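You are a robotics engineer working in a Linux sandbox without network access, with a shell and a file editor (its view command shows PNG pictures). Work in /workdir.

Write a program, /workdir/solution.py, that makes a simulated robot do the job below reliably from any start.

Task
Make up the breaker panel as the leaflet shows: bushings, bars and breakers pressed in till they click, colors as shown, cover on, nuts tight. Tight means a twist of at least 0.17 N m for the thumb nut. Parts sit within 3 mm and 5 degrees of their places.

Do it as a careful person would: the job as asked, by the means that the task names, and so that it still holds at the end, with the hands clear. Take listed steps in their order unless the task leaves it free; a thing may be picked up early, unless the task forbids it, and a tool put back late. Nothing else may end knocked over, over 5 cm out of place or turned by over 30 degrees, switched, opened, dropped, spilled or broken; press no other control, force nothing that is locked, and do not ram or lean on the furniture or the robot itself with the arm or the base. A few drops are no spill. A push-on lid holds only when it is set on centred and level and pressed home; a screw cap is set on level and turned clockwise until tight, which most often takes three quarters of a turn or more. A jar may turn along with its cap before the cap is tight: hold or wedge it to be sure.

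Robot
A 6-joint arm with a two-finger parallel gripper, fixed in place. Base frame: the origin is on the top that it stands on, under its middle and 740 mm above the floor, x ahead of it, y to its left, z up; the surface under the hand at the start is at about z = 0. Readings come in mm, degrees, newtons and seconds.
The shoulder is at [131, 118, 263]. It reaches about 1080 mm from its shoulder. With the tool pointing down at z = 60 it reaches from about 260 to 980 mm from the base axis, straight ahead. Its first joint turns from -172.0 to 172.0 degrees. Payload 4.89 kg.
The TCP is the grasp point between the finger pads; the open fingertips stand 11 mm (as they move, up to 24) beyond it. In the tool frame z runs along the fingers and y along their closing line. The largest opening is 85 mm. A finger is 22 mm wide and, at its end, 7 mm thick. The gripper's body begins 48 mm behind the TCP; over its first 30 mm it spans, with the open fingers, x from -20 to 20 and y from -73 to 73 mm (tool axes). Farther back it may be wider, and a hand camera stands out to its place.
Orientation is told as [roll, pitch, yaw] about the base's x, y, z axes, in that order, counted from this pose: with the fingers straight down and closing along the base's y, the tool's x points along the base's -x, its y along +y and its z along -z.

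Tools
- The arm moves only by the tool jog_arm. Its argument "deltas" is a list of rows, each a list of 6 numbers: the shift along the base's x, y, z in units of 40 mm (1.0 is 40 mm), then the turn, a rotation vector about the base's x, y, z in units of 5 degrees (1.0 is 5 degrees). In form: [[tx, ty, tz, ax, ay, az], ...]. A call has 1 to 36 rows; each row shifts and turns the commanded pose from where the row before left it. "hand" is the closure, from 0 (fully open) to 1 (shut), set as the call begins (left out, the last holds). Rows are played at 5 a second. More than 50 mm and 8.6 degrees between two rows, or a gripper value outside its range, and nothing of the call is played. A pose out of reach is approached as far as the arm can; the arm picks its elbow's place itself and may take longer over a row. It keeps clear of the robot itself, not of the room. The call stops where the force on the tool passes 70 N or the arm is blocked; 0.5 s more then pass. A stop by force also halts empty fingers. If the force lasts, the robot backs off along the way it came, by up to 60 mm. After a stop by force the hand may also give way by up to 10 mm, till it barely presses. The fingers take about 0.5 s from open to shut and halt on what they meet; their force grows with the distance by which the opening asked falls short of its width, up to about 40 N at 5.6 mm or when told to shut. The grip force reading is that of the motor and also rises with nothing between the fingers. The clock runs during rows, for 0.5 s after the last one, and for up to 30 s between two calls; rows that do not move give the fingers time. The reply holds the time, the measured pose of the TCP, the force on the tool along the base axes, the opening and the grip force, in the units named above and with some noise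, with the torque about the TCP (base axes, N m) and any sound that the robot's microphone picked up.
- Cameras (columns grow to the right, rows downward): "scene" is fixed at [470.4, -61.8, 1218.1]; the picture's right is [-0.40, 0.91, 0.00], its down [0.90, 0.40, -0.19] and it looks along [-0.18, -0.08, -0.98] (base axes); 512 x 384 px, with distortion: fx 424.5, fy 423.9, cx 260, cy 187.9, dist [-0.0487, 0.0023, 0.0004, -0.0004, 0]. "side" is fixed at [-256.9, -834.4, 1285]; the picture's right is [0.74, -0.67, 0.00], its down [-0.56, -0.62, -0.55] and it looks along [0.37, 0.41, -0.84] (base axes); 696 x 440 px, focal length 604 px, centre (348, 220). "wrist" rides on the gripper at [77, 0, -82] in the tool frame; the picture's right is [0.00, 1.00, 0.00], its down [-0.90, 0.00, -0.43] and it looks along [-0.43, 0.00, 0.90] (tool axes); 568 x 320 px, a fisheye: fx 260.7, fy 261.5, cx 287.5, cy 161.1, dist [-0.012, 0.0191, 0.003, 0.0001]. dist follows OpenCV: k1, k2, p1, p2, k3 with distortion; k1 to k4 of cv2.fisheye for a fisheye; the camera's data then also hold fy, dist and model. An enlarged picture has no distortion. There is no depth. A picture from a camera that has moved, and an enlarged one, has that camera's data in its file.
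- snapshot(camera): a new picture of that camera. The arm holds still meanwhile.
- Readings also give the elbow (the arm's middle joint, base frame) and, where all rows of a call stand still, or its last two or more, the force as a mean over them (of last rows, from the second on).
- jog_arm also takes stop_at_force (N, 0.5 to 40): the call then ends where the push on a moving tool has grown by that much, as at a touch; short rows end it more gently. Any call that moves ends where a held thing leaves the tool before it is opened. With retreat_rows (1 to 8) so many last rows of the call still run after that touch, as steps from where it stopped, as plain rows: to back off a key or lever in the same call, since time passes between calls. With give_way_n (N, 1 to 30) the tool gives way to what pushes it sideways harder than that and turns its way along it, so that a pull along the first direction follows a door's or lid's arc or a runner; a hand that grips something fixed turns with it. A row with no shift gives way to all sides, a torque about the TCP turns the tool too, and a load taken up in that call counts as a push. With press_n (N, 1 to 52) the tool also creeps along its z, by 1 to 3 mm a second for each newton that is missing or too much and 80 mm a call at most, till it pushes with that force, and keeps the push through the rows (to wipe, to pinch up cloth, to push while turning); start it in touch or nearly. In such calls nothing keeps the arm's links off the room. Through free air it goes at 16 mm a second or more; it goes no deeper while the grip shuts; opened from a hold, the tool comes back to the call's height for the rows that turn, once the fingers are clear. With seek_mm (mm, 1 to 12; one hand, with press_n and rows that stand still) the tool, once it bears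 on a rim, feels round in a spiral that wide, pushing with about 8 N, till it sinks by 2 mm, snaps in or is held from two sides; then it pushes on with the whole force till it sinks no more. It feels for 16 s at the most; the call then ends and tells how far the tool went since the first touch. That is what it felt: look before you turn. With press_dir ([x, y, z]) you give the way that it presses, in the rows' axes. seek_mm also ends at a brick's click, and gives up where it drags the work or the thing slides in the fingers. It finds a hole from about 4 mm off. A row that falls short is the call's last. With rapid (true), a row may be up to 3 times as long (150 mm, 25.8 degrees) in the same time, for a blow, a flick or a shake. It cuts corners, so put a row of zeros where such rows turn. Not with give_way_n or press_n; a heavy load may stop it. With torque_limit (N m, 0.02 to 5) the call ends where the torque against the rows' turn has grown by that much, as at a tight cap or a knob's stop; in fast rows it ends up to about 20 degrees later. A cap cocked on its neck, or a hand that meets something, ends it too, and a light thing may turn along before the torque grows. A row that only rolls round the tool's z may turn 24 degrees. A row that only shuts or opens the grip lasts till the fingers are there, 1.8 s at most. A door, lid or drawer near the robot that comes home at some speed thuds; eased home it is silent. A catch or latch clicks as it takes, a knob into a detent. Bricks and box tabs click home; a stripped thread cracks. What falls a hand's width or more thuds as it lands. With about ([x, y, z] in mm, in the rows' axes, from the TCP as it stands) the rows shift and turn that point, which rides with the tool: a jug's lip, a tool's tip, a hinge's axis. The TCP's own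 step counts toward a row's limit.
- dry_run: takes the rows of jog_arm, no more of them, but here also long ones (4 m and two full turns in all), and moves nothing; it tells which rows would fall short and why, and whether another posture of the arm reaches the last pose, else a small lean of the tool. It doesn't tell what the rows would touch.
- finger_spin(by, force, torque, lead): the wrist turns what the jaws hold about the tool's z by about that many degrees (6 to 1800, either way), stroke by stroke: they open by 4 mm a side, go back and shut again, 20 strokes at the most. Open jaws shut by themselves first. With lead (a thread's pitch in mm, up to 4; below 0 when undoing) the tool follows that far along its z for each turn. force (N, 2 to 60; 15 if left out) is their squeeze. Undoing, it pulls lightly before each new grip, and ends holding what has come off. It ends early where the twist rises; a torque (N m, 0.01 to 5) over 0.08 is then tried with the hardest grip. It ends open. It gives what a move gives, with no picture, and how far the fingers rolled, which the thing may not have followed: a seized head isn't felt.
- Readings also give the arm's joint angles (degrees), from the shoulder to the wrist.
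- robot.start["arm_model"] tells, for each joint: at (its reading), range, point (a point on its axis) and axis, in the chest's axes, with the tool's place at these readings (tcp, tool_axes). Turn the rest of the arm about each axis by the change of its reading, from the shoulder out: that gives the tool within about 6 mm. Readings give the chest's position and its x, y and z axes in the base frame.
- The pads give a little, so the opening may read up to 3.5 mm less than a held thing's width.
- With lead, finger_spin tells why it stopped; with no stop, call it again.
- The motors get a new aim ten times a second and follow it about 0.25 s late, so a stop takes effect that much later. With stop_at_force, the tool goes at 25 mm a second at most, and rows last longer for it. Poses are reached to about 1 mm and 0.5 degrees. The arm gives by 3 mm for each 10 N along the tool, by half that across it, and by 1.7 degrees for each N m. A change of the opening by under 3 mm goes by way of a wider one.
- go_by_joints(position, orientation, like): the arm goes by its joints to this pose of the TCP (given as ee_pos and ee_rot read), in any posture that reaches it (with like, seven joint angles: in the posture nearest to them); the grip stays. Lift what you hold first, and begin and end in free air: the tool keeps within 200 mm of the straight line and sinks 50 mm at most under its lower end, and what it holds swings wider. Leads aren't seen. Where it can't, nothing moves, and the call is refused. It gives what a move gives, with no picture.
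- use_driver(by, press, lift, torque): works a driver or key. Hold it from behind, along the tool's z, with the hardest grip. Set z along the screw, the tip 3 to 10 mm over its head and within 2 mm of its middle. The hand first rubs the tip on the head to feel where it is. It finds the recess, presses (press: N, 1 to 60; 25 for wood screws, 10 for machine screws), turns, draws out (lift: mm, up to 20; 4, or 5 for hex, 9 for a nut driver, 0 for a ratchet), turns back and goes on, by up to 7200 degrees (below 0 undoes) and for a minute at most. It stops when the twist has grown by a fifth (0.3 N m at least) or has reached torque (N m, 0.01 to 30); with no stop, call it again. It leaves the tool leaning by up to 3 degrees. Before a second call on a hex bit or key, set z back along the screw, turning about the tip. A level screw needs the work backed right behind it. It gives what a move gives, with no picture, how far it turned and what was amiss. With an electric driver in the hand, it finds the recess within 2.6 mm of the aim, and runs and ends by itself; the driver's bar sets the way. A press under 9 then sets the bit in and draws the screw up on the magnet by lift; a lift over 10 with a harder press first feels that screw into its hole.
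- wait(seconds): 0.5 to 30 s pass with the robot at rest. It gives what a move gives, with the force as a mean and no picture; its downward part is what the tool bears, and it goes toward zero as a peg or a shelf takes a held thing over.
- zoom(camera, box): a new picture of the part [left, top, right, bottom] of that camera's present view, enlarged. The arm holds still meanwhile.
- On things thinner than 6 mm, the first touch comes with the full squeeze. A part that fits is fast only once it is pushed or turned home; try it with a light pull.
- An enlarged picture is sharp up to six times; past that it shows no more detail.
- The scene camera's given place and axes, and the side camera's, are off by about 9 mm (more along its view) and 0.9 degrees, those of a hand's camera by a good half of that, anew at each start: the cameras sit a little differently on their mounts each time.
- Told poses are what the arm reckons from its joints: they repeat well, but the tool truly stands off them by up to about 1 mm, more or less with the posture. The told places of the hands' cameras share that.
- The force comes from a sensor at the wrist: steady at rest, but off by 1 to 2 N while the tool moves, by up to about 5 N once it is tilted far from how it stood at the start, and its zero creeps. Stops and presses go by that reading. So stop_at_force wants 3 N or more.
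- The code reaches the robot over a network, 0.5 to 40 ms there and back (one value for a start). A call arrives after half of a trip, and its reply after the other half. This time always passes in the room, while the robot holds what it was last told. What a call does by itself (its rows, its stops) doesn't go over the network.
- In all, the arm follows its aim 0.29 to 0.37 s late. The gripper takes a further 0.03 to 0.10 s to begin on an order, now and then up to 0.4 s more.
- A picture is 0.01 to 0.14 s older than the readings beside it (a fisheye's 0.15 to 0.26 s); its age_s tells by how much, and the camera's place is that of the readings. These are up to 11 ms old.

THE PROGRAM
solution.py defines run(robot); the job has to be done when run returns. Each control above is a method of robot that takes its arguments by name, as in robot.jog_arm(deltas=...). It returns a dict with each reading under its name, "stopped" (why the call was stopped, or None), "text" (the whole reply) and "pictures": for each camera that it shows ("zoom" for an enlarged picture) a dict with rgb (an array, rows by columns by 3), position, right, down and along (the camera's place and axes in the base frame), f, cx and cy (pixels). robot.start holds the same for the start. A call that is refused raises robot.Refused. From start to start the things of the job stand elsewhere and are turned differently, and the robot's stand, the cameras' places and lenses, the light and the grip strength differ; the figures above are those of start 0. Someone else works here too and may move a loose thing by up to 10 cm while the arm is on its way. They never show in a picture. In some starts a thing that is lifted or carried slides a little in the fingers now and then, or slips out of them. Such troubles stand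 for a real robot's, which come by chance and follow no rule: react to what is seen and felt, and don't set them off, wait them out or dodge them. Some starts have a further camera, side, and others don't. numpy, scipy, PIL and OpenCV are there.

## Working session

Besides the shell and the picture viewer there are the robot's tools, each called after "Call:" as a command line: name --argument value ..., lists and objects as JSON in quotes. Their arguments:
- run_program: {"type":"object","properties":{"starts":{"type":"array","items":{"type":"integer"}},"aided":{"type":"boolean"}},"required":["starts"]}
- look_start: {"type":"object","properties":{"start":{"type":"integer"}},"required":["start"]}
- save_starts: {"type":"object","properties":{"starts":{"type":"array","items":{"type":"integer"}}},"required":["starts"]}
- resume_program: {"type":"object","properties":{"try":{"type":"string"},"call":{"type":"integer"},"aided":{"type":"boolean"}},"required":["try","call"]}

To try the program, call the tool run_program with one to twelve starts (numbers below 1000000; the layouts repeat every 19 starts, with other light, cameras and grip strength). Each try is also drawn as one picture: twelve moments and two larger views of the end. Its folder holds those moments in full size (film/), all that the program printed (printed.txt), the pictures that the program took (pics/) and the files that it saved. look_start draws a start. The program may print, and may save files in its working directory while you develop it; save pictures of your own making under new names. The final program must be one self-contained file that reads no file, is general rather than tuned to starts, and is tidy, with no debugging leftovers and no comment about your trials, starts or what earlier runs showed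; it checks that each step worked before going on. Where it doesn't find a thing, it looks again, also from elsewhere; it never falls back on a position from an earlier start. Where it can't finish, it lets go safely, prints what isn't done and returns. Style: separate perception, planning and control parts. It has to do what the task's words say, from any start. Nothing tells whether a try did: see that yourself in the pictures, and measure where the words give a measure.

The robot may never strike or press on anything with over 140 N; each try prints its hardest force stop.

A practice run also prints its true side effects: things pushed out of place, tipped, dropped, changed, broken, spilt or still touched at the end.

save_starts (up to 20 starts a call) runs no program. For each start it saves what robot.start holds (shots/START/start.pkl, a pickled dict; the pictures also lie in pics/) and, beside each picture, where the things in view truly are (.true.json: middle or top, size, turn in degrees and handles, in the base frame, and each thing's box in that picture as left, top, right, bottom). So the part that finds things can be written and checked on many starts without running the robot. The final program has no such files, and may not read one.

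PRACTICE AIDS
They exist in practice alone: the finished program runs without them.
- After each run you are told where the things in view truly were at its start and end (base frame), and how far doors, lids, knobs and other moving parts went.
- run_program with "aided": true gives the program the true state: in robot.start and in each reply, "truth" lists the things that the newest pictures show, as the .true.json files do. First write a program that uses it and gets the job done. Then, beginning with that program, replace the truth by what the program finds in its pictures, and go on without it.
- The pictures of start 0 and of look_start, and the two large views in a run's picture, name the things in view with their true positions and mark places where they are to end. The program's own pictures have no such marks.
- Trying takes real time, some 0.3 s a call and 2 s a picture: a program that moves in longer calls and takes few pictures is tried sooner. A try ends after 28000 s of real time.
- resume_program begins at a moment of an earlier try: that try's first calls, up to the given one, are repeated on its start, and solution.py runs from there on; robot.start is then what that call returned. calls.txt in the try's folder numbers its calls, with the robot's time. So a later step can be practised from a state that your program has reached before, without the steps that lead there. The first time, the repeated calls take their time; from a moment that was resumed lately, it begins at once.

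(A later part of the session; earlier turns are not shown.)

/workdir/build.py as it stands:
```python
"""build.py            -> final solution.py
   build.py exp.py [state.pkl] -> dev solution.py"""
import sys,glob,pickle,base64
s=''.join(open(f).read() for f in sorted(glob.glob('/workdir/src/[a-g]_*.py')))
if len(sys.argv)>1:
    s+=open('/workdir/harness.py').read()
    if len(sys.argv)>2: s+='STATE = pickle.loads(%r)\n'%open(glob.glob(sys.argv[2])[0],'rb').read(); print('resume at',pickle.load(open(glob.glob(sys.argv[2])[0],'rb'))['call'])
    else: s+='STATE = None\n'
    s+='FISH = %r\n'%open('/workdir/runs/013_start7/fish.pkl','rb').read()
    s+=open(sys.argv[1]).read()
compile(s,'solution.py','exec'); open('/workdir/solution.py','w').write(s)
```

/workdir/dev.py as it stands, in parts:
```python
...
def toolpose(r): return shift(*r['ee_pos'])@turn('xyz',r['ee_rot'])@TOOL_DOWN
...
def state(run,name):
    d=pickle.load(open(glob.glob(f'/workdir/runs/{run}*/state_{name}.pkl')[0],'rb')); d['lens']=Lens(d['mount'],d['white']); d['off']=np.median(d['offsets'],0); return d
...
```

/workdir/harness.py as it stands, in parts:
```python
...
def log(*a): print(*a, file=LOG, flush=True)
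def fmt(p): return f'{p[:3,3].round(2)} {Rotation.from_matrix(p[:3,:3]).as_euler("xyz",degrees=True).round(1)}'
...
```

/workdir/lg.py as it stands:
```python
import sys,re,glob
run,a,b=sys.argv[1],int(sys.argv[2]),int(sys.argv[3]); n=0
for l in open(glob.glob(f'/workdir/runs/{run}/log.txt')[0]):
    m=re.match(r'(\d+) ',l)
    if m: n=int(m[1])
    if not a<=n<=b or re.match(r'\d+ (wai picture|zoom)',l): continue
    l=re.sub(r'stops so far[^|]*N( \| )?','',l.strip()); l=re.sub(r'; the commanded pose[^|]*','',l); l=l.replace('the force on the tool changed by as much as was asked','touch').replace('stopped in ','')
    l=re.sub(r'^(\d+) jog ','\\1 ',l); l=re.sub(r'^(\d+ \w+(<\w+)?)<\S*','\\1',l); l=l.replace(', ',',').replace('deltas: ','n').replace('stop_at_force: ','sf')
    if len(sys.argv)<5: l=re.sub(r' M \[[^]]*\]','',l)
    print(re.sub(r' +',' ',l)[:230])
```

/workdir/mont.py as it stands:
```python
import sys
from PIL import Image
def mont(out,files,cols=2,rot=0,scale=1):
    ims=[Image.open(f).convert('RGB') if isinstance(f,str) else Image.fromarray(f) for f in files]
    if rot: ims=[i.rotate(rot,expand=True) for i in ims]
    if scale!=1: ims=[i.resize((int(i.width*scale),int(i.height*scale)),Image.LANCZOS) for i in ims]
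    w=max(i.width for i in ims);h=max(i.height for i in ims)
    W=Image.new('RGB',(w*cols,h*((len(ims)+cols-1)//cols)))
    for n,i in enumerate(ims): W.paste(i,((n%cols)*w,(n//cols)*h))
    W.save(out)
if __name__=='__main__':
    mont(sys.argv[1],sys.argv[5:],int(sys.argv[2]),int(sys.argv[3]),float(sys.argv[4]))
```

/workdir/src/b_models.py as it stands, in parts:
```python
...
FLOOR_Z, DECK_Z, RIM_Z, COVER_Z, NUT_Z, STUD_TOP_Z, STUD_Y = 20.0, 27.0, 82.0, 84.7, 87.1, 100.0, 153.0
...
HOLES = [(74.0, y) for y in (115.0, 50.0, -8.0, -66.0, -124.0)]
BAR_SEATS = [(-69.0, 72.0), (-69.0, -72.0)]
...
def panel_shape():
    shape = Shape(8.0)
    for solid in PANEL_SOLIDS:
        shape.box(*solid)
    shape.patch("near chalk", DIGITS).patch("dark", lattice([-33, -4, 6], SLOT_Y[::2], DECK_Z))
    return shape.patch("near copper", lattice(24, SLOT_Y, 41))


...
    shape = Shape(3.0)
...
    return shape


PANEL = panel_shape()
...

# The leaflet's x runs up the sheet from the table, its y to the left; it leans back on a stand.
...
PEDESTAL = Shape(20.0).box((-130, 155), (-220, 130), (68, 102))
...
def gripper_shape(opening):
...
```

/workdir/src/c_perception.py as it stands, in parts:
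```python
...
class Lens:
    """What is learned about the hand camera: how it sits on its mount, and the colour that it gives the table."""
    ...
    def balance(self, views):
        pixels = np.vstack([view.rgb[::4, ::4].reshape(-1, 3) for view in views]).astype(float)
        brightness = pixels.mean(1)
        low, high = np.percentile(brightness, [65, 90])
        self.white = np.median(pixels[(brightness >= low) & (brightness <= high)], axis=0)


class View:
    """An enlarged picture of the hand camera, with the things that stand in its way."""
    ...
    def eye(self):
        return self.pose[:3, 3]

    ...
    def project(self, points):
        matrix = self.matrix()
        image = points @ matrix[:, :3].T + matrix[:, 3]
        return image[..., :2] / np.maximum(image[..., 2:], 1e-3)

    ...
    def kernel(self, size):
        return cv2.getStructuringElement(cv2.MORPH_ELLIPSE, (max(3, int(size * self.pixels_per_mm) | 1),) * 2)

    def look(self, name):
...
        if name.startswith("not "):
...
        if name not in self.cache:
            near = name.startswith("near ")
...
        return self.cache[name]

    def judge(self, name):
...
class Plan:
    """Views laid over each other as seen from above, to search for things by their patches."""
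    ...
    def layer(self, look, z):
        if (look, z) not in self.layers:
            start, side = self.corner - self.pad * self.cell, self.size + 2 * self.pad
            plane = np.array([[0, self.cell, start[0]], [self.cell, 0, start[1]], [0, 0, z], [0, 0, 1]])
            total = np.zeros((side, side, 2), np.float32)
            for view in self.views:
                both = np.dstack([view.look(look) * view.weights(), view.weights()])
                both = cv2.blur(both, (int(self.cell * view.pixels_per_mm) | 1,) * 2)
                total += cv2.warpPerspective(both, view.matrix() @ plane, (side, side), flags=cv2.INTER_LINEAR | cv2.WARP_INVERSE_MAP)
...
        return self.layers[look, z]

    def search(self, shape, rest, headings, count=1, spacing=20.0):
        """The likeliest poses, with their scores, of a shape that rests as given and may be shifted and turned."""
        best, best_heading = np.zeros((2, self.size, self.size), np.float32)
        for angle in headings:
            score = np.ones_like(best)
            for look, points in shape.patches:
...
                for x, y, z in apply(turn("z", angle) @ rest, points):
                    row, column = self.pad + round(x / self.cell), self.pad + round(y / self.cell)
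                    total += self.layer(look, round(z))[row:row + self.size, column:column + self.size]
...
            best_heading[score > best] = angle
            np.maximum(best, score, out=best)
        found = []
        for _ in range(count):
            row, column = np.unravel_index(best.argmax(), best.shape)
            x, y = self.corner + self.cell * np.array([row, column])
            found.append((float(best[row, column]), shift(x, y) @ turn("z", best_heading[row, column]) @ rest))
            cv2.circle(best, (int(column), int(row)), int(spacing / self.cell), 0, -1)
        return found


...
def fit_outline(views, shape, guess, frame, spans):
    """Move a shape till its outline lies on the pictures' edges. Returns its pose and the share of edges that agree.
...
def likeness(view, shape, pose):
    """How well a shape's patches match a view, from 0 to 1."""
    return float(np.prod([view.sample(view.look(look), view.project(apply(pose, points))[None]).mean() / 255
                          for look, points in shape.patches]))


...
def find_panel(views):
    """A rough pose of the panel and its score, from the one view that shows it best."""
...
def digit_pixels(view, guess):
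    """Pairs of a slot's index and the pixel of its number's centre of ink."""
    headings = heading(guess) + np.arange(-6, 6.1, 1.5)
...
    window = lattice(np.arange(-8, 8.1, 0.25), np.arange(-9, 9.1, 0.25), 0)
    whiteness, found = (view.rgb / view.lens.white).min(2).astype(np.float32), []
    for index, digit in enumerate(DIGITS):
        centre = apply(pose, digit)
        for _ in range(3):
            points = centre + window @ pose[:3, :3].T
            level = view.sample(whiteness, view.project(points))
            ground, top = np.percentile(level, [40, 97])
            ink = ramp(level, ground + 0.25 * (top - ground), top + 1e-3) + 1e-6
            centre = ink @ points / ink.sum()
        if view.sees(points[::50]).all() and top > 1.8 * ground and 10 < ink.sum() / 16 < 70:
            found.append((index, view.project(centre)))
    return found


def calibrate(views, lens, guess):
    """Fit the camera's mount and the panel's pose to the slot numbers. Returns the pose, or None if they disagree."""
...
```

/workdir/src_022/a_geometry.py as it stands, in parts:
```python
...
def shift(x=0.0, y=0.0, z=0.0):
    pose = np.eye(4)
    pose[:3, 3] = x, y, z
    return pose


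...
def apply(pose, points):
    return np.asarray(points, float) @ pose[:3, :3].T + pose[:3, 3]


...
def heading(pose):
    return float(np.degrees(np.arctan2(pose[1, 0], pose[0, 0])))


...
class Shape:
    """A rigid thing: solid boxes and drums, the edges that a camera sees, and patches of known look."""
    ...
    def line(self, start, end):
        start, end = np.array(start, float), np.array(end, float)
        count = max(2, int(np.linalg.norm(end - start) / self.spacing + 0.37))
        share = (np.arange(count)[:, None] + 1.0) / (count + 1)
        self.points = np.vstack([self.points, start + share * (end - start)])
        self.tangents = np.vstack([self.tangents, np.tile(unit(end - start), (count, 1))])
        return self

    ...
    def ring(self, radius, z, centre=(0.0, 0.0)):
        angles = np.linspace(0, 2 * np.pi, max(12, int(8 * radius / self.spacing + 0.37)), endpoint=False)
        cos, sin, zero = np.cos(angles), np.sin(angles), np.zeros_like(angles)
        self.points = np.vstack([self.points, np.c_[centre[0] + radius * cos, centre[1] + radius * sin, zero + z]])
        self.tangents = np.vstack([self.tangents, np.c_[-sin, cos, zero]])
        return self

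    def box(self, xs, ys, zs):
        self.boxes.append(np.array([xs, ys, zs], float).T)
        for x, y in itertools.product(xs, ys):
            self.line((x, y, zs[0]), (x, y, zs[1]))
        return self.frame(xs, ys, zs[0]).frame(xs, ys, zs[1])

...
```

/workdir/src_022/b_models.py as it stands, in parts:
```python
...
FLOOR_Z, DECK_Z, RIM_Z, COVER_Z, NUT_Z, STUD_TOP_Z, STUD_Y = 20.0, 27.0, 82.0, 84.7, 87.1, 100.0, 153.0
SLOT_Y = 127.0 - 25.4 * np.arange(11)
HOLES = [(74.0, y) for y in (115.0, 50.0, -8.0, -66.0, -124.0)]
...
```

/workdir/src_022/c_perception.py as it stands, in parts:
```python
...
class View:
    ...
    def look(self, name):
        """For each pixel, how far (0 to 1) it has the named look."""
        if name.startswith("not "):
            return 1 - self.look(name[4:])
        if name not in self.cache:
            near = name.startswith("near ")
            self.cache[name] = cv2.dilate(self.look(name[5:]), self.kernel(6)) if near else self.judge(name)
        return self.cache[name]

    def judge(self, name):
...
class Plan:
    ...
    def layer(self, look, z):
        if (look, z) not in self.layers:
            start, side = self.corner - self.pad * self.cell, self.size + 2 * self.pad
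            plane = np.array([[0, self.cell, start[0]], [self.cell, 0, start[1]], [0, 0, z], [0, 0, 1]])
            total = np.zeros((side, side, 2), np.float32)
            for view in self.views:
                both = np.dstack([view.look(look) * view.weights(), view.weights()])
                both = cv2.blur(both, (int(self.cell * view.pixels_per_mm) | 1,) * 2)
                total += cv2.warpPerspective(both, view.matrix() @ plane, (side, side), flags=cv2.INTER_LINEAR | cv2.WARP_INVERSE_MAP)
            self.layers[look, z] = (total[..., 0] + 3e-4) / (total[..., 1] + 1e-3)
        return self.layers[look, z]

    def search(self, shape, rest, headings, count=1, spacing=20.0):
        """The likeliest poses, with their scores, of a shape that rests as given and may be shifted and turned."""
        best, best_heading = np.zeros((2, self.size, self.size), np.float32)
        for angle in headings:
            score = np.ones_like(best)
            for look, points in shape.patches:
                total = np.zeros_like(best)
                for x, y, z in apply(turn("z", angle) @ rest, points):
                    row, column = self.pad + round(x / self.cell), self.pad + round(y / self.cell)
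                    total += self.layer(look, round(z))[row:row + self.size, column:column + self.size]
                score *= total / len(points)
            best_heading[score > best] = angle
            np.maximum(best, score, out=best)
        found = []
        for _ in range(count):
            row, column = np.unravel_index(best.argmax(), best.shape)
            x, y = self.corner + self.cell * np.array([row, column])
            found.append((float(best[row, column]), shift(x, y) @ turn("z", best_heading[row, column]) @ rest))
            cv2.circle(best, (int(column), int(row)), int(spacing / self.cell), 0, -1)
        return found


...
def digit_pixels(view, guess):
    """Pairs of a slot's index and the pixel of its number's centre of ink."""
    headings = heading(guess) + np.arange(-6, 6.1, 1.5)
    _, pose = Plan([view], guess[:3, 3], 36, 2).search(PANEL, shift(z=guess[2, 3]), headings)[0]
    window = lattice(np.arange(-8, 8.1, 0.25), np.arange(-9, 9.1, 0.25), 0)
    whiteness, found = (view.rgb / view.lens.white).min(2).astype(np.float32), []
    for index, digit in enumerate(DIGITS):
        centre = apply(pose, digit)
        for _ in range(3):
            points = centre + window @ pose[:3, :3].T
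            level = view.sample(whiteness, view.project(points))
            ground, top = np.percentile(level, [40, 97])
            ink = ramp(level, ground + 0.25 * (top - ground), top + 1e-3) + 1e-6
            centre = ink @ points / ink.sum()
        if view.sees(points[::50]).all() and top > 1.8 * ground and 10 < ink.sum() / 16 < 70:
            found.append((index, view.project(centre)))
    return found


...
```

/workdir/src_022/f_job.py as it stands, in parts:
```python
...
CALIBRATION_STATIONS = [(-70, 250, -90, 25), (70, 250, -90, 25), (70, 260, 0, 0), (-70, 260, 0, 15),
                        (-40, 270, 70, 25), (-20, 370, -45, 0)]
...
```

View /workdir/v/a.png

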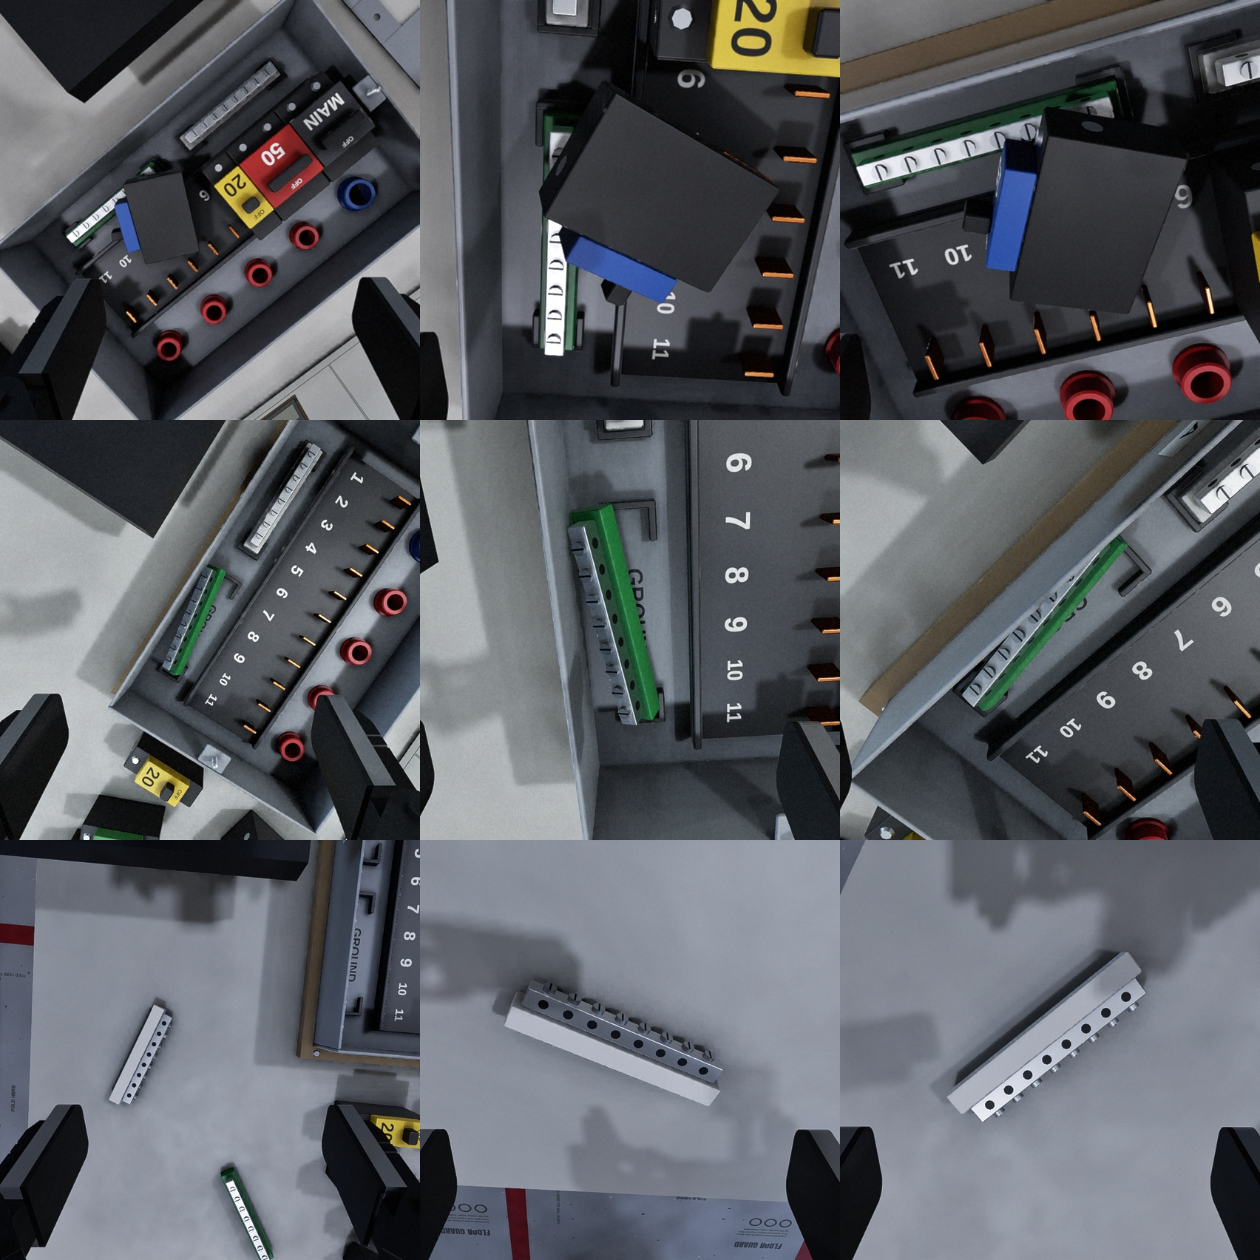

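```bash
cd /workdir; git init -q 2>/dev/null; git add src build.py harness.py >/dev/null 2>&1; git commit -qm base 2>/dev/null; cp -r src src_022
python - <<'E'
import re
p='src/c_perception.py'; s=open(p).read()
s=s.replace('''        """For each pixel, how far (0 to 1) it has the named look."""
        if name.startswith("not "):
            return 1 - self.look(name[4:])
        if name not in self.cache:
            near = name.startswith("near ")
            self.cache[name] = cv2.dilate(self.look(name[5:]), self.kernel(6)) if near else self.judge(name)
        return self.cache[name]
''','''        """For each pixel, how far (0 to 255) it has the named look."""
        if name.startswith("not "):
            return 255 - self.look(name[4:])
        if name not in self.cache:
            near = name.startswith("near ")
            self.cache[name] = cv2.dilate(self.look(name[5:]), self.kernel(6)) if near else np.uint8(255 * self.judge(name))
        return self.cache[name]
''')
s=s.replace('''            self.layers[look, z] = (total[..., 0] + 3e-4) / (total[..., 1] + 1e-3)''','''            self.layers[look, z] = np.uint8((total[..., 0] + 0.08) / (total[..., 1] + 1e-3))''')
s=s.replace('''                total = np.zeros_like(best)
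''','''                total = np.zeros(best.shape, np.uint16)
''')
s=s.replace("score *= total / len(points)","score *= total * np.float32(1 / 255 / len(points))")
s=s.replace("view.project(apply(pose, points))[None]).mean()\n","view.project(apply(pose, points))[None]).mean() / 255\n")
s=s.replace('''    _, pose = Plan([view], guess[:3, 3], 36, 2).search(PANEL, shift(z=guess[2, 3]), headings)[0]
''','''    _, match = Plan([view], guess[:3, 3], 36, 2).search(PANEL, shift(z=guess[2, 3]), headings)[0]
    slipped = [match @ shift(y=slots * SLOT_PITCH) for slots in (-1, 0, 1)]
    pose = max(slipped, key=lambda one: fit_outline([view], PANEL_FLOOR, one, one, (4, 3, 9, 0, 0, 1))[1])
''')
open(p,'w').write(s)
p='src/b_models.py'; s=open(p).read()
s=s.replace("SLOT_Y = 127.0 - 25.4 * np.arange(11)","SLOT_PITCH = 25.4\nSLOT_Y = SLOT_PITCH * np.arange(5, -6, -1)")
s=s.replace('''PANEL = panel_shape()
''','''def panel_floor():
    """The holes and the bars' guides, as the walls let them be seen."""
    shape = Shape(3.0)
    shape.boxes = PANEL.boxes
    for hole, radius in zip(HOLES, (13.7, 10.7, 10.7, 10.7, 10.7)):
        shape.ring(radius, FLOOR_Z, hole)
    for (x, y), end, side in itertools.product(BAR_SEATS, (-1, 1), (-1, 1)):
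        shape.line((x + 11 * side, y + 41 * end, DECK_Z), (x + 11 * side, y + 58.5 * end, DECK_Z))
        shape.line((x + 11 * side, y + 58.5 * end, DECK_Z), (x, y + 58.5 * end, DECK_Z))
    return shape


PANEL = panel_shape()
PANEL_FLOOR = panel_floor()
''')
open(p,'w').write(s)
E
grep -n "zoom" runs/022_start9/log.txt | head -20 | cut -c1-90
cat > t6.py <<'E'
from dev import *
import re,resource
def views_of(run,lens):
    out=[]
    for l in open(f'runs/{run}/log.txt'):
        m=re.match(r'(\d+) zoom',l)
        if m: out.append(int(m[1]))
    # keep the last of retaken pictures
    out=[n for n in out if n+2 not in out]
    return out
if __name__=='__main__':
  for s in (0,1,2,3,4,5,6,8,9,10,11,12):
    run=f'022_start{s}'; ns=views_of(run,None); lens=Lens()
    def V(n,d):
        p=pickle.load(open(f'runs/{run}/z{n:04d}.pkl','rb')); q=list(p['pictures'].values())[0]; return View(q,lens,d,[(gripper_shape(85),toolpose(p['last'])),(PEDESTAL,np.eye(4))])
    vs=[V(n,520) for n in ns[:8]]; lens.balance(vs); sc,P=find_panel(vs)
    cl=[V(n,c[1]) for n,c in zip(ns[8:14],CALIBRATION_STATIONS)]
    o=[]
    for v in cl:
        _, m = Plan([v], P[:3, 3], 36, 2).search(PANEL, shift(z=P[2, 3]), heading(P) + np.arange(-6, 6.1, 1.5))[0]
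        o.append([round(fit_outline([v], PANEL_FLOOR, m@shift(y=k*25.4), m@shift(y=k*25.4), (4, 3, 9, 0, 0, 1))[1]*100) for k in (-1,0,1)])
    t=time.time(); Q=calibrate(cl,lens,P); print(s,round(sc,2),fmt(P),o,Q is not None and fmt(Q),lens.mount[:3,3],round(time.time()-t,1),resource.getrusage(0).ru_maxrss//1000)
E
python t6.py
```

```text
4:4 zoom picture<look<survey_views<prepare [166, 40, 408, 281]
7:7 zoom picture<look<survey_views<prepare [167, 40, 409, 282]
10:10 zoom picture<look<survey_views<prepare [167, 40, 408, 281]
13:13 zoom picture<look<survey_views<prepare [166, 39, 408, 281]
15:15 zoom picture<look<survey_views<prepare [166, 39, 408, 281]
17:17 zoom picture<look<survey_views<prepare [166, 39, 408, 281]
20:20 zoom picture<look<survey_views<prepare [165, 40, 406, 282]
23:23 zoom picture<look<survey_views<prepare [166, 40, 408, 282]
25:25 zoom picture<look<survey_views<prepare [166, 40, 408, 282]
27:27 zoom picture<look<survey_views<prepare [166, 40, 408, 282]
30:30 zoom picture<look<survey_views<prepare [168, 41, 409, 282]
32:32 zoom picture<look<survey_views<prepare [168, 40, 409, 282]
34:34 zoom picture<look<survey_views<prepare [168, 40, 409, 282]
37:37 zoom picture<look<survey_views<prepare [164, 40, 406, 281]
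39:39 zoom picture<look<survey_views<prepare [164, 40, 406, 281]
41:41 zoom picture<look<survey_views<prepare [164, 40, 406, 281]
44:44 zoom picture<look<prepare<_run_code [163, 36, 413, 286]
47:47 zoom picture<look<prepare<_run_code [161, 35, 412, 286]
50:50 zoom picture<look<prepare<_run_code [167, 39, 409, 280]
53:53 zoom picture<look<prepare<_run_code [166, 40, 407, 282]
0 0.98 [ 298.89 -188.32    0.  ] 0.00 [[27, 11, 61], [16, 70, 22], [10, 42, 14], [36, 25, 83], [18, 71, 15], [20, 90, 20]] [ 294.01 -190.98    1.05] -0.01 [-6.64 -0.17  2.75] 2.2 230
1 0.97 [ 296.65 -198.43    0.  ] 0.00 [[47, 14, 52], [22, 78, 17], [14, 58, 19], [19, 14, 84], [16, 89, 20], [17, 90, 11]] [ 294.09 -191.28    1.26] 0.03 [ 2.15 -4.07  1.47] 1.8 230
2 0.99 [ 291.39 -184.16    0.  ] 0.00 [[24, 10, 56], [17, 72, 23], [56, 13, 19], [28, 89, 19], [11, 96, 14], [12, 96, 9]] [ 293.19 -190.76    1.74] 0.01 [-4.24  4.54 -0.37] 1.8 240
3 0.97 [ 297.67 -185.78    0.  ] 0.00 [[25, 12, 89], [18, 65, 24], [31, 58, 15], [29, 18, 86], [9, 85, 16], [14, 94, 11]] [ 293.21 -189.71    1.63] 0.05 [-0.63  1.45 -0.67] 1.8 240
4 0.99 [ 291.01 -188.66    0.  ] 0.00 [[17, 66, 16], [18, 77, 12], [10, 50, 14], [17, 44, 20], [14, 55, 16], [13, 94, 10]] [ 293.61 -188.33    0.67] 0.01 [ 1.21  2.31 -2.2 ] 2.0 240
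5 0.98 [ 295.6  -193.73    0.  ] 0.00 [[20, 17, 85], [20, 76, 14], [18, 53, 20], [21, 20, 59], [13, 49, 17], [14, 87, 14]] [ 293.44 -188.99    0.92] 0.10 [ 1.32  2.72 -9.59] 1.9 240
6 0.99 [ 297.92 -181.64    0.  ] 0.00 [[28, 15, 52], [19, 62, 14], [20, 37, 11], [24, 13, 84], [15, 77, 13], [14, 81, 14]] [ 294.33 -189.16    1.44] 0.08 [-2.72 -0.64  2.33] 1.7 240
8 0.94 [ 293.11 -179.17    0.  ] 0.00 [[22, 13, 58], [16, 48, 27], [14, 79, 14], [20, 71, 20], [15, 56, 15], [11, 78, 12]] [ 293.63 -189.77    1.3 ] 0.11 [-1.07  4.05  2.82] 2.0 240
9 0.91 [ 294.46 -188.51    0.  ] 3.00 [[30, 14, 63], [17, 62, 10], [14, 78, 19], [35, 16, 76], [65, 16, 53], [13, 81, 11]] [ 294.77 -188.64    0.87] 0.12 [-1.49 -1.72 11.4 ] 2.1 240
10 0.99 [ 295.42 -178.99    0.  ] 0.00 [[25, 13, 61], [17, 56, 25], [15, 79, 14], [24, 80, 19], [11, 60, 13], [12, 60, 11]] [ 293.31 -190.13    1.16] 0.07 [-3.17  6.88  0.36] 1.8 240
11 0.98 [ 296.05 -188.2     0.  ] 0.00 [[27, 19, 55], [13, 57, 9], [15, 71, 17], [19, 15, 84], [14, 66, 13], [10, 80, 11]] [ 294.58 -189.36    0.92] 0.12 [-2.15 -6.09  7.5 ] 1.8 240
12 0.96 [ 287.41 -191.81    0.  ] 0.00 [[18, 60, 15], [16, 54, 21], [86, 19, 38], [29, 73, 20], [21, 55, 22], [23, 81, 24]] [ 293.29 -188.27    1.36] 0.11 [5.62 0.45 1.08] 2.0 240
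```

```bash
cd /workdir; python - <<'E'
p='src/b_models.py'; s=open(p).read()
s=s.replace('''        shape.line((x + 11 * side, y + 58.5 * end, DECK_Z), (x, y + 58.5 * end, DECK_Z))
    return shape
''','''        shape.line((x + 11 * side, y + 58.5 * end, DECK_Z), (x, y + 58.5 * end, DECK_Z))
    for end in (-1, 1):
        shape.line((-97, 165 * end, RIM_Z), (111, 165 * end, RIM_Z)).line((-39, 144 * end, DECK_Z), (39, 144 * end, DECK_Z))
    return shape
''').replace('"""The holes and the bars\' guides, as the walls let them be seen."""','"""The edges that tell one slot from the next: the holes, the bars\' guides and the ends of the deck and the box."""')
open(p,'w').write(s)
E
sed -i 's/for s in (0,1,2,3,4,5,6,8,9,10,11,12):/for s in (0,1,4,9,12):/' t6.py; python t6.py
cat > t.py <<'E'
from dev import *
for s in (0,2,3,4,5,6,8,10,12):
    d=state(f'022_start{s}/../022_start{s}','ready'); print(s,fmt(d['panel']),d['mount'][:3,3])
E
python t.py; python lg.py 022_start8 195 240 | cut -c1-200
```

```text
0 0.98 [ 298.89 -188.32    0.  ] 0.00 [[28, 20, 53], [14, 60, 17], [19, 43, 15], [31, 25, 76], [18, 75, 15], [20, 89, 23]] [ 294.01 -190.98    1.05] -0.01 [-6.64 -0.17  2.75] 2.8 238
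1 0.97 [ 296.65 -198.43    0.  ] 0.00 [[48, 21, 65], [20, 79, 16], [20, 47, 19], [23, 15, 89], [23, 87, 15], [18, 87, 23]] [ 294.09 -191.28    1.26] 0.03 [ 2.15 -4.07  1.47] 2.8 241
4 0.99 [ 291.01 -188.66    0.  ] 0.00 [[19, 71, 10], [19, 58, 14], [18, 46, 15], [13, 41, 15], [15, 82, 17], [14, 91, 25]] [ 293.61 -188.33    0.67] 0.01 [ 1.21  2.31 -2.2 ] 2.9 242
9 0.91 [ 294.46 -188.51    0.  ] 3.00 [[44, 33, 80], [18, 60, 15], [21, 72, 18], [35, 13, 81], [57, 14, 33], [14, 77, 21]] [ 294.77 -188.64    0.87] 0.12 [-1.49 -1.72 11.4 ] 3.0 243
12 0.96 [ 287.41 -191.81    0.  ] 0.00 [[19, 67, 19], [17, 51, 22], [85, 19, 41], [28, 77, 27], [19, 72, 27], [24, 82, 24]] [ 293.29 -188.27    1.36] 0.11 [5.62 0.45 1.08] 2.8 243
0 [ 294.05 -190.95    0.88] 0.04 [-6.92 -0.19  3.06]
2 [ 293.22 -190.77    2.13] 0.17 [-4.9   4.91 -0.95]
3 [ 293.25 -189.67    1.42] 0.13 [-1.16  1.29 -0.16]
4 [ 293.63 -188.26    0.59] 0.05 [ 0.91  2.45 -2.11]
5 [ 293.43 -189.03    1.06] 0.10 [ 1.17  2.78 -9.81]
6 [ 294.26 -189.15    1.68] -0.06 [-2.22 -0.31  2.05]
8 [ 293.65 -189.73    1.19] 0.12 [-1.15  4.14  3.02]
10 [ 293.26 -190.18    1.31] 0.04 [-3.    6.8   0.13]
12 [ 293.27 -188.22    1.37] 0.12 [5.55 0.5  0.91]
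195 settle<lower {n1} t353 [227.2,-116.4,66.9] [4.8,0.0,90.3] F [0.4,0.4,0.2] w 8.9
196 settle<lower {n1} t354 [228.4,-116.5,66.6] [4.8,-0.1,90.3] F [0.0,0.6,-0.1] w 8.9
197 settle<lower {n1} t355 [228.4,-117.4,67.4] [4.8,0.0,90.3] F [0.3,0.0,-0.1] w 8.9
198 touch<fit_bar {n6,sf4} t357 [227.4,-116.7,62.1] [5.0,-0.5,90.0] F [0.3,0.0,1.0] w 8.9 row 6: touch
199 set_opening<fit_bar {n2,hand: 0.84} t358 [228.1,-116.8,62.9] [5.3,-0.4,90.0] F [3.38,0.47,2.53] w 13.5
200 move<fit_bar {n4} t360 [226.6,-117.3,79.9] [4.7,-0.4,90.0] F [0.5,0.2,-0.4] w 14.5
201 set_opening<fit_bar {n2,hand: 1.0} t361 [226.6,-117.3,79.9] [4.7,-0.4,90.5] F [0.41,-0.07,-0.49] w 0.0
202 touch<click_in {n9,sf12} t363 [226.8,-117.6,67.1] [4.7,-0.4,90.0] F [0.1,0.2,1.1] w 0.0 heard: snap | row 9: touch
203 set_opening<let_go {n2,hand: 0.92} t364 [226.8,-117.6,67.1] [4.7,-0.4,90.0] F [0.0,0.13,0.66] w 7.9
204 touch<let_go {n17,sf12} t369 [226.9,-116.8,129.6] [4.7,-0.4,90.0] F [0.4,0.6,-0.7] w 7.9
205 travel<travel {n7} t371 [339.2,-189.0,251.4] [0.2,0.4,120.7] F [0.1,1.0,-0.4] w 7.9
206 go_ flip<travel<look {} t376 [339.0,-189.4,251.2] [-0.2,0.2,-59.5] F [0.6,0.9,-0.2] w 7.9
207 travel {n11,hand: 0.01} t378 [297.1,-188.7,267.2] [0.5,17.3,0.2] F [0.1,0.1,-0.2] w 84.8
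SAVED s5 at call 209 real 534
STEP 6 ground bar
210 travel<pick {n16,hand: 0.68} t384 [199.8,-584.8,131.2] [0.0,0.1,-92.0] F [1.0,0.5,0.2] w 27.1
INSPECT ground bar True 0.75 [ 200.08 -586.3 1.19] [ 0. 0. -2.1] [ 0.63 -0.96 -0.05]
213 move<lower {n2} t386 [200.9,-585.9,131.3] [-0.1,0.1,-91.9] F [0.4,0.4,0.5] w 27.1
214 touch<lower {n24,sf7} t392 [200.7,-586.2,41.5] [-0.1,-0.2,-92.3] F [0.3,0.3,0.2] w 27.1
215 settle<lower {n1} t392 [201.0,-585.0,41.4] [-0.1,-0.2,-92.3] F [-0.1,-0.4,0.6] w 27.1
216 settle<lower {n1} t393 [201.0,-586.1,40.6] [-0.1,-0.2,-92.3] F [-0.1,0.1,0.3] w 27.1
217 settle<lower {n1} t394 [200.0,-585.0,40.5] [0.0,0.3,-92.3] F [0.3,0.7,-0.1] w 27.1
218 settle<lower {n1} t395 [200.7,-586.0,41.5] [-0.1,-0.1,-91.9] F [0.2,0.3,-0.1] w 27.1
219 set_opening<pick {n2,hand: 1.0} t396 [200.8,-586.0,41.5] [-0.1,-0.1,-91.9] F [0.28,0.59,-0.32] w 9.2
220 set_opening<pick {n2,hand: 0.85} t398 [200.8,-586.0,41.4] [-0.1,-0.1,-91.9] F [0.32,0.61,-0.34] w 12.9
221 touch<pick {n6,sf4} t400 [201.0,-585.1,35.9] [-0.1,0.0,-91.9] F [0.5,2.0,2.9] w 12.9
222 set_opening<pick {n2,hand: 1.0} t401 [201.0,-585.3,36.3] [-0.1,-0.1,-91.9] F [-0.25,0.83,3.13] w 8.9
IN HAND ground bar [-2.61 -0.7 1.3 1.08 0.22 -0.04]
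225 travel<bring {n18} t406 [225.0,-261.5,144.0] [-0.1,0.3,-89.9] F [0.2,-0.1,-0.4] w 8.9
IN HAND ground bar [ 0.32 0.04 0.11 0.36 -0.62 0.15]
228 move<lower {n2} t408 [228.0,-260.7,143.8] [-4.9,-0.5,-89.5] F [-0.4,0.5,-0.7] w 8.9
229 touch<lower {n21,sf7} t413 [228.3,-260.6,67.9] [-4.8,0.1,-89.5] F [0.2,0.2,0.1] w 8.9
230 touch<fit_bar {n7,sf4} t416 [228.9,-260.7,61.6] [-5.3,-0.2,-89.9] F [0.2,0.6,0.5] w 8.9 row 7: the force on the tool passed its limit at 70 N (the readings are from after the stop)
231 set_opening<fit_bar {n2,hand: 0.84} t417 [228.6,-260.7,62.2] [-5.8,-0.1,-90.1] F [1.62,1.56,4.84] w 13.9 row 2: the force on the tool passed its limit at 70 N (the readings are from after the stop
232 move<fit_bar {n4} t419 [227.5,-261.3,81.2] [-5.1,-0.2,-89.6] F [0.0,0.2,-0.2] w 13.9 
233 set_opening<fit_bar {n2,hand: 1.0} t420 [227.4,-261.2,81.1] [-4.8,-0.2,-89.5] F [0.42,0.36,-0.18] w 0.0 
234 touch<click_in {n9,sf12} t422 [227.6,-261.2,67.2] [-5.3,0.0,-89.6] F [-0.1,0.1,0.4] w 0.0 heard: snap | row 9: touch
235 set_opening<let_go {n2,hand: 0.92} t424 [227.6,-261.2,67.2] [-5.3,-0.1,-89.6] F [-0.15,0.01,0.23] w 7.9 
236 touch<let_go {n17,sf12} t428 [227.6,-261.5,129.7] [-5.3,0.0,-89.6] F [0.4,0.3,-0.6] w 7.9 
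237 travel {n15,hand: 0.01} t431 [297.6,-189.0,267.6] [0.1,17.2,-0.2] F [-0.9,0.2,-0.4] w 85.1 
SAVED s6 at call 239 real 590
STEP 7 main breaker
240 travel<pick {n12,hand: 0.27} t436 [454.4,-422.5,168.5] [-0.2,14.1,-66.8] F [-0.1,0.5,0.2] w 62.0 
```

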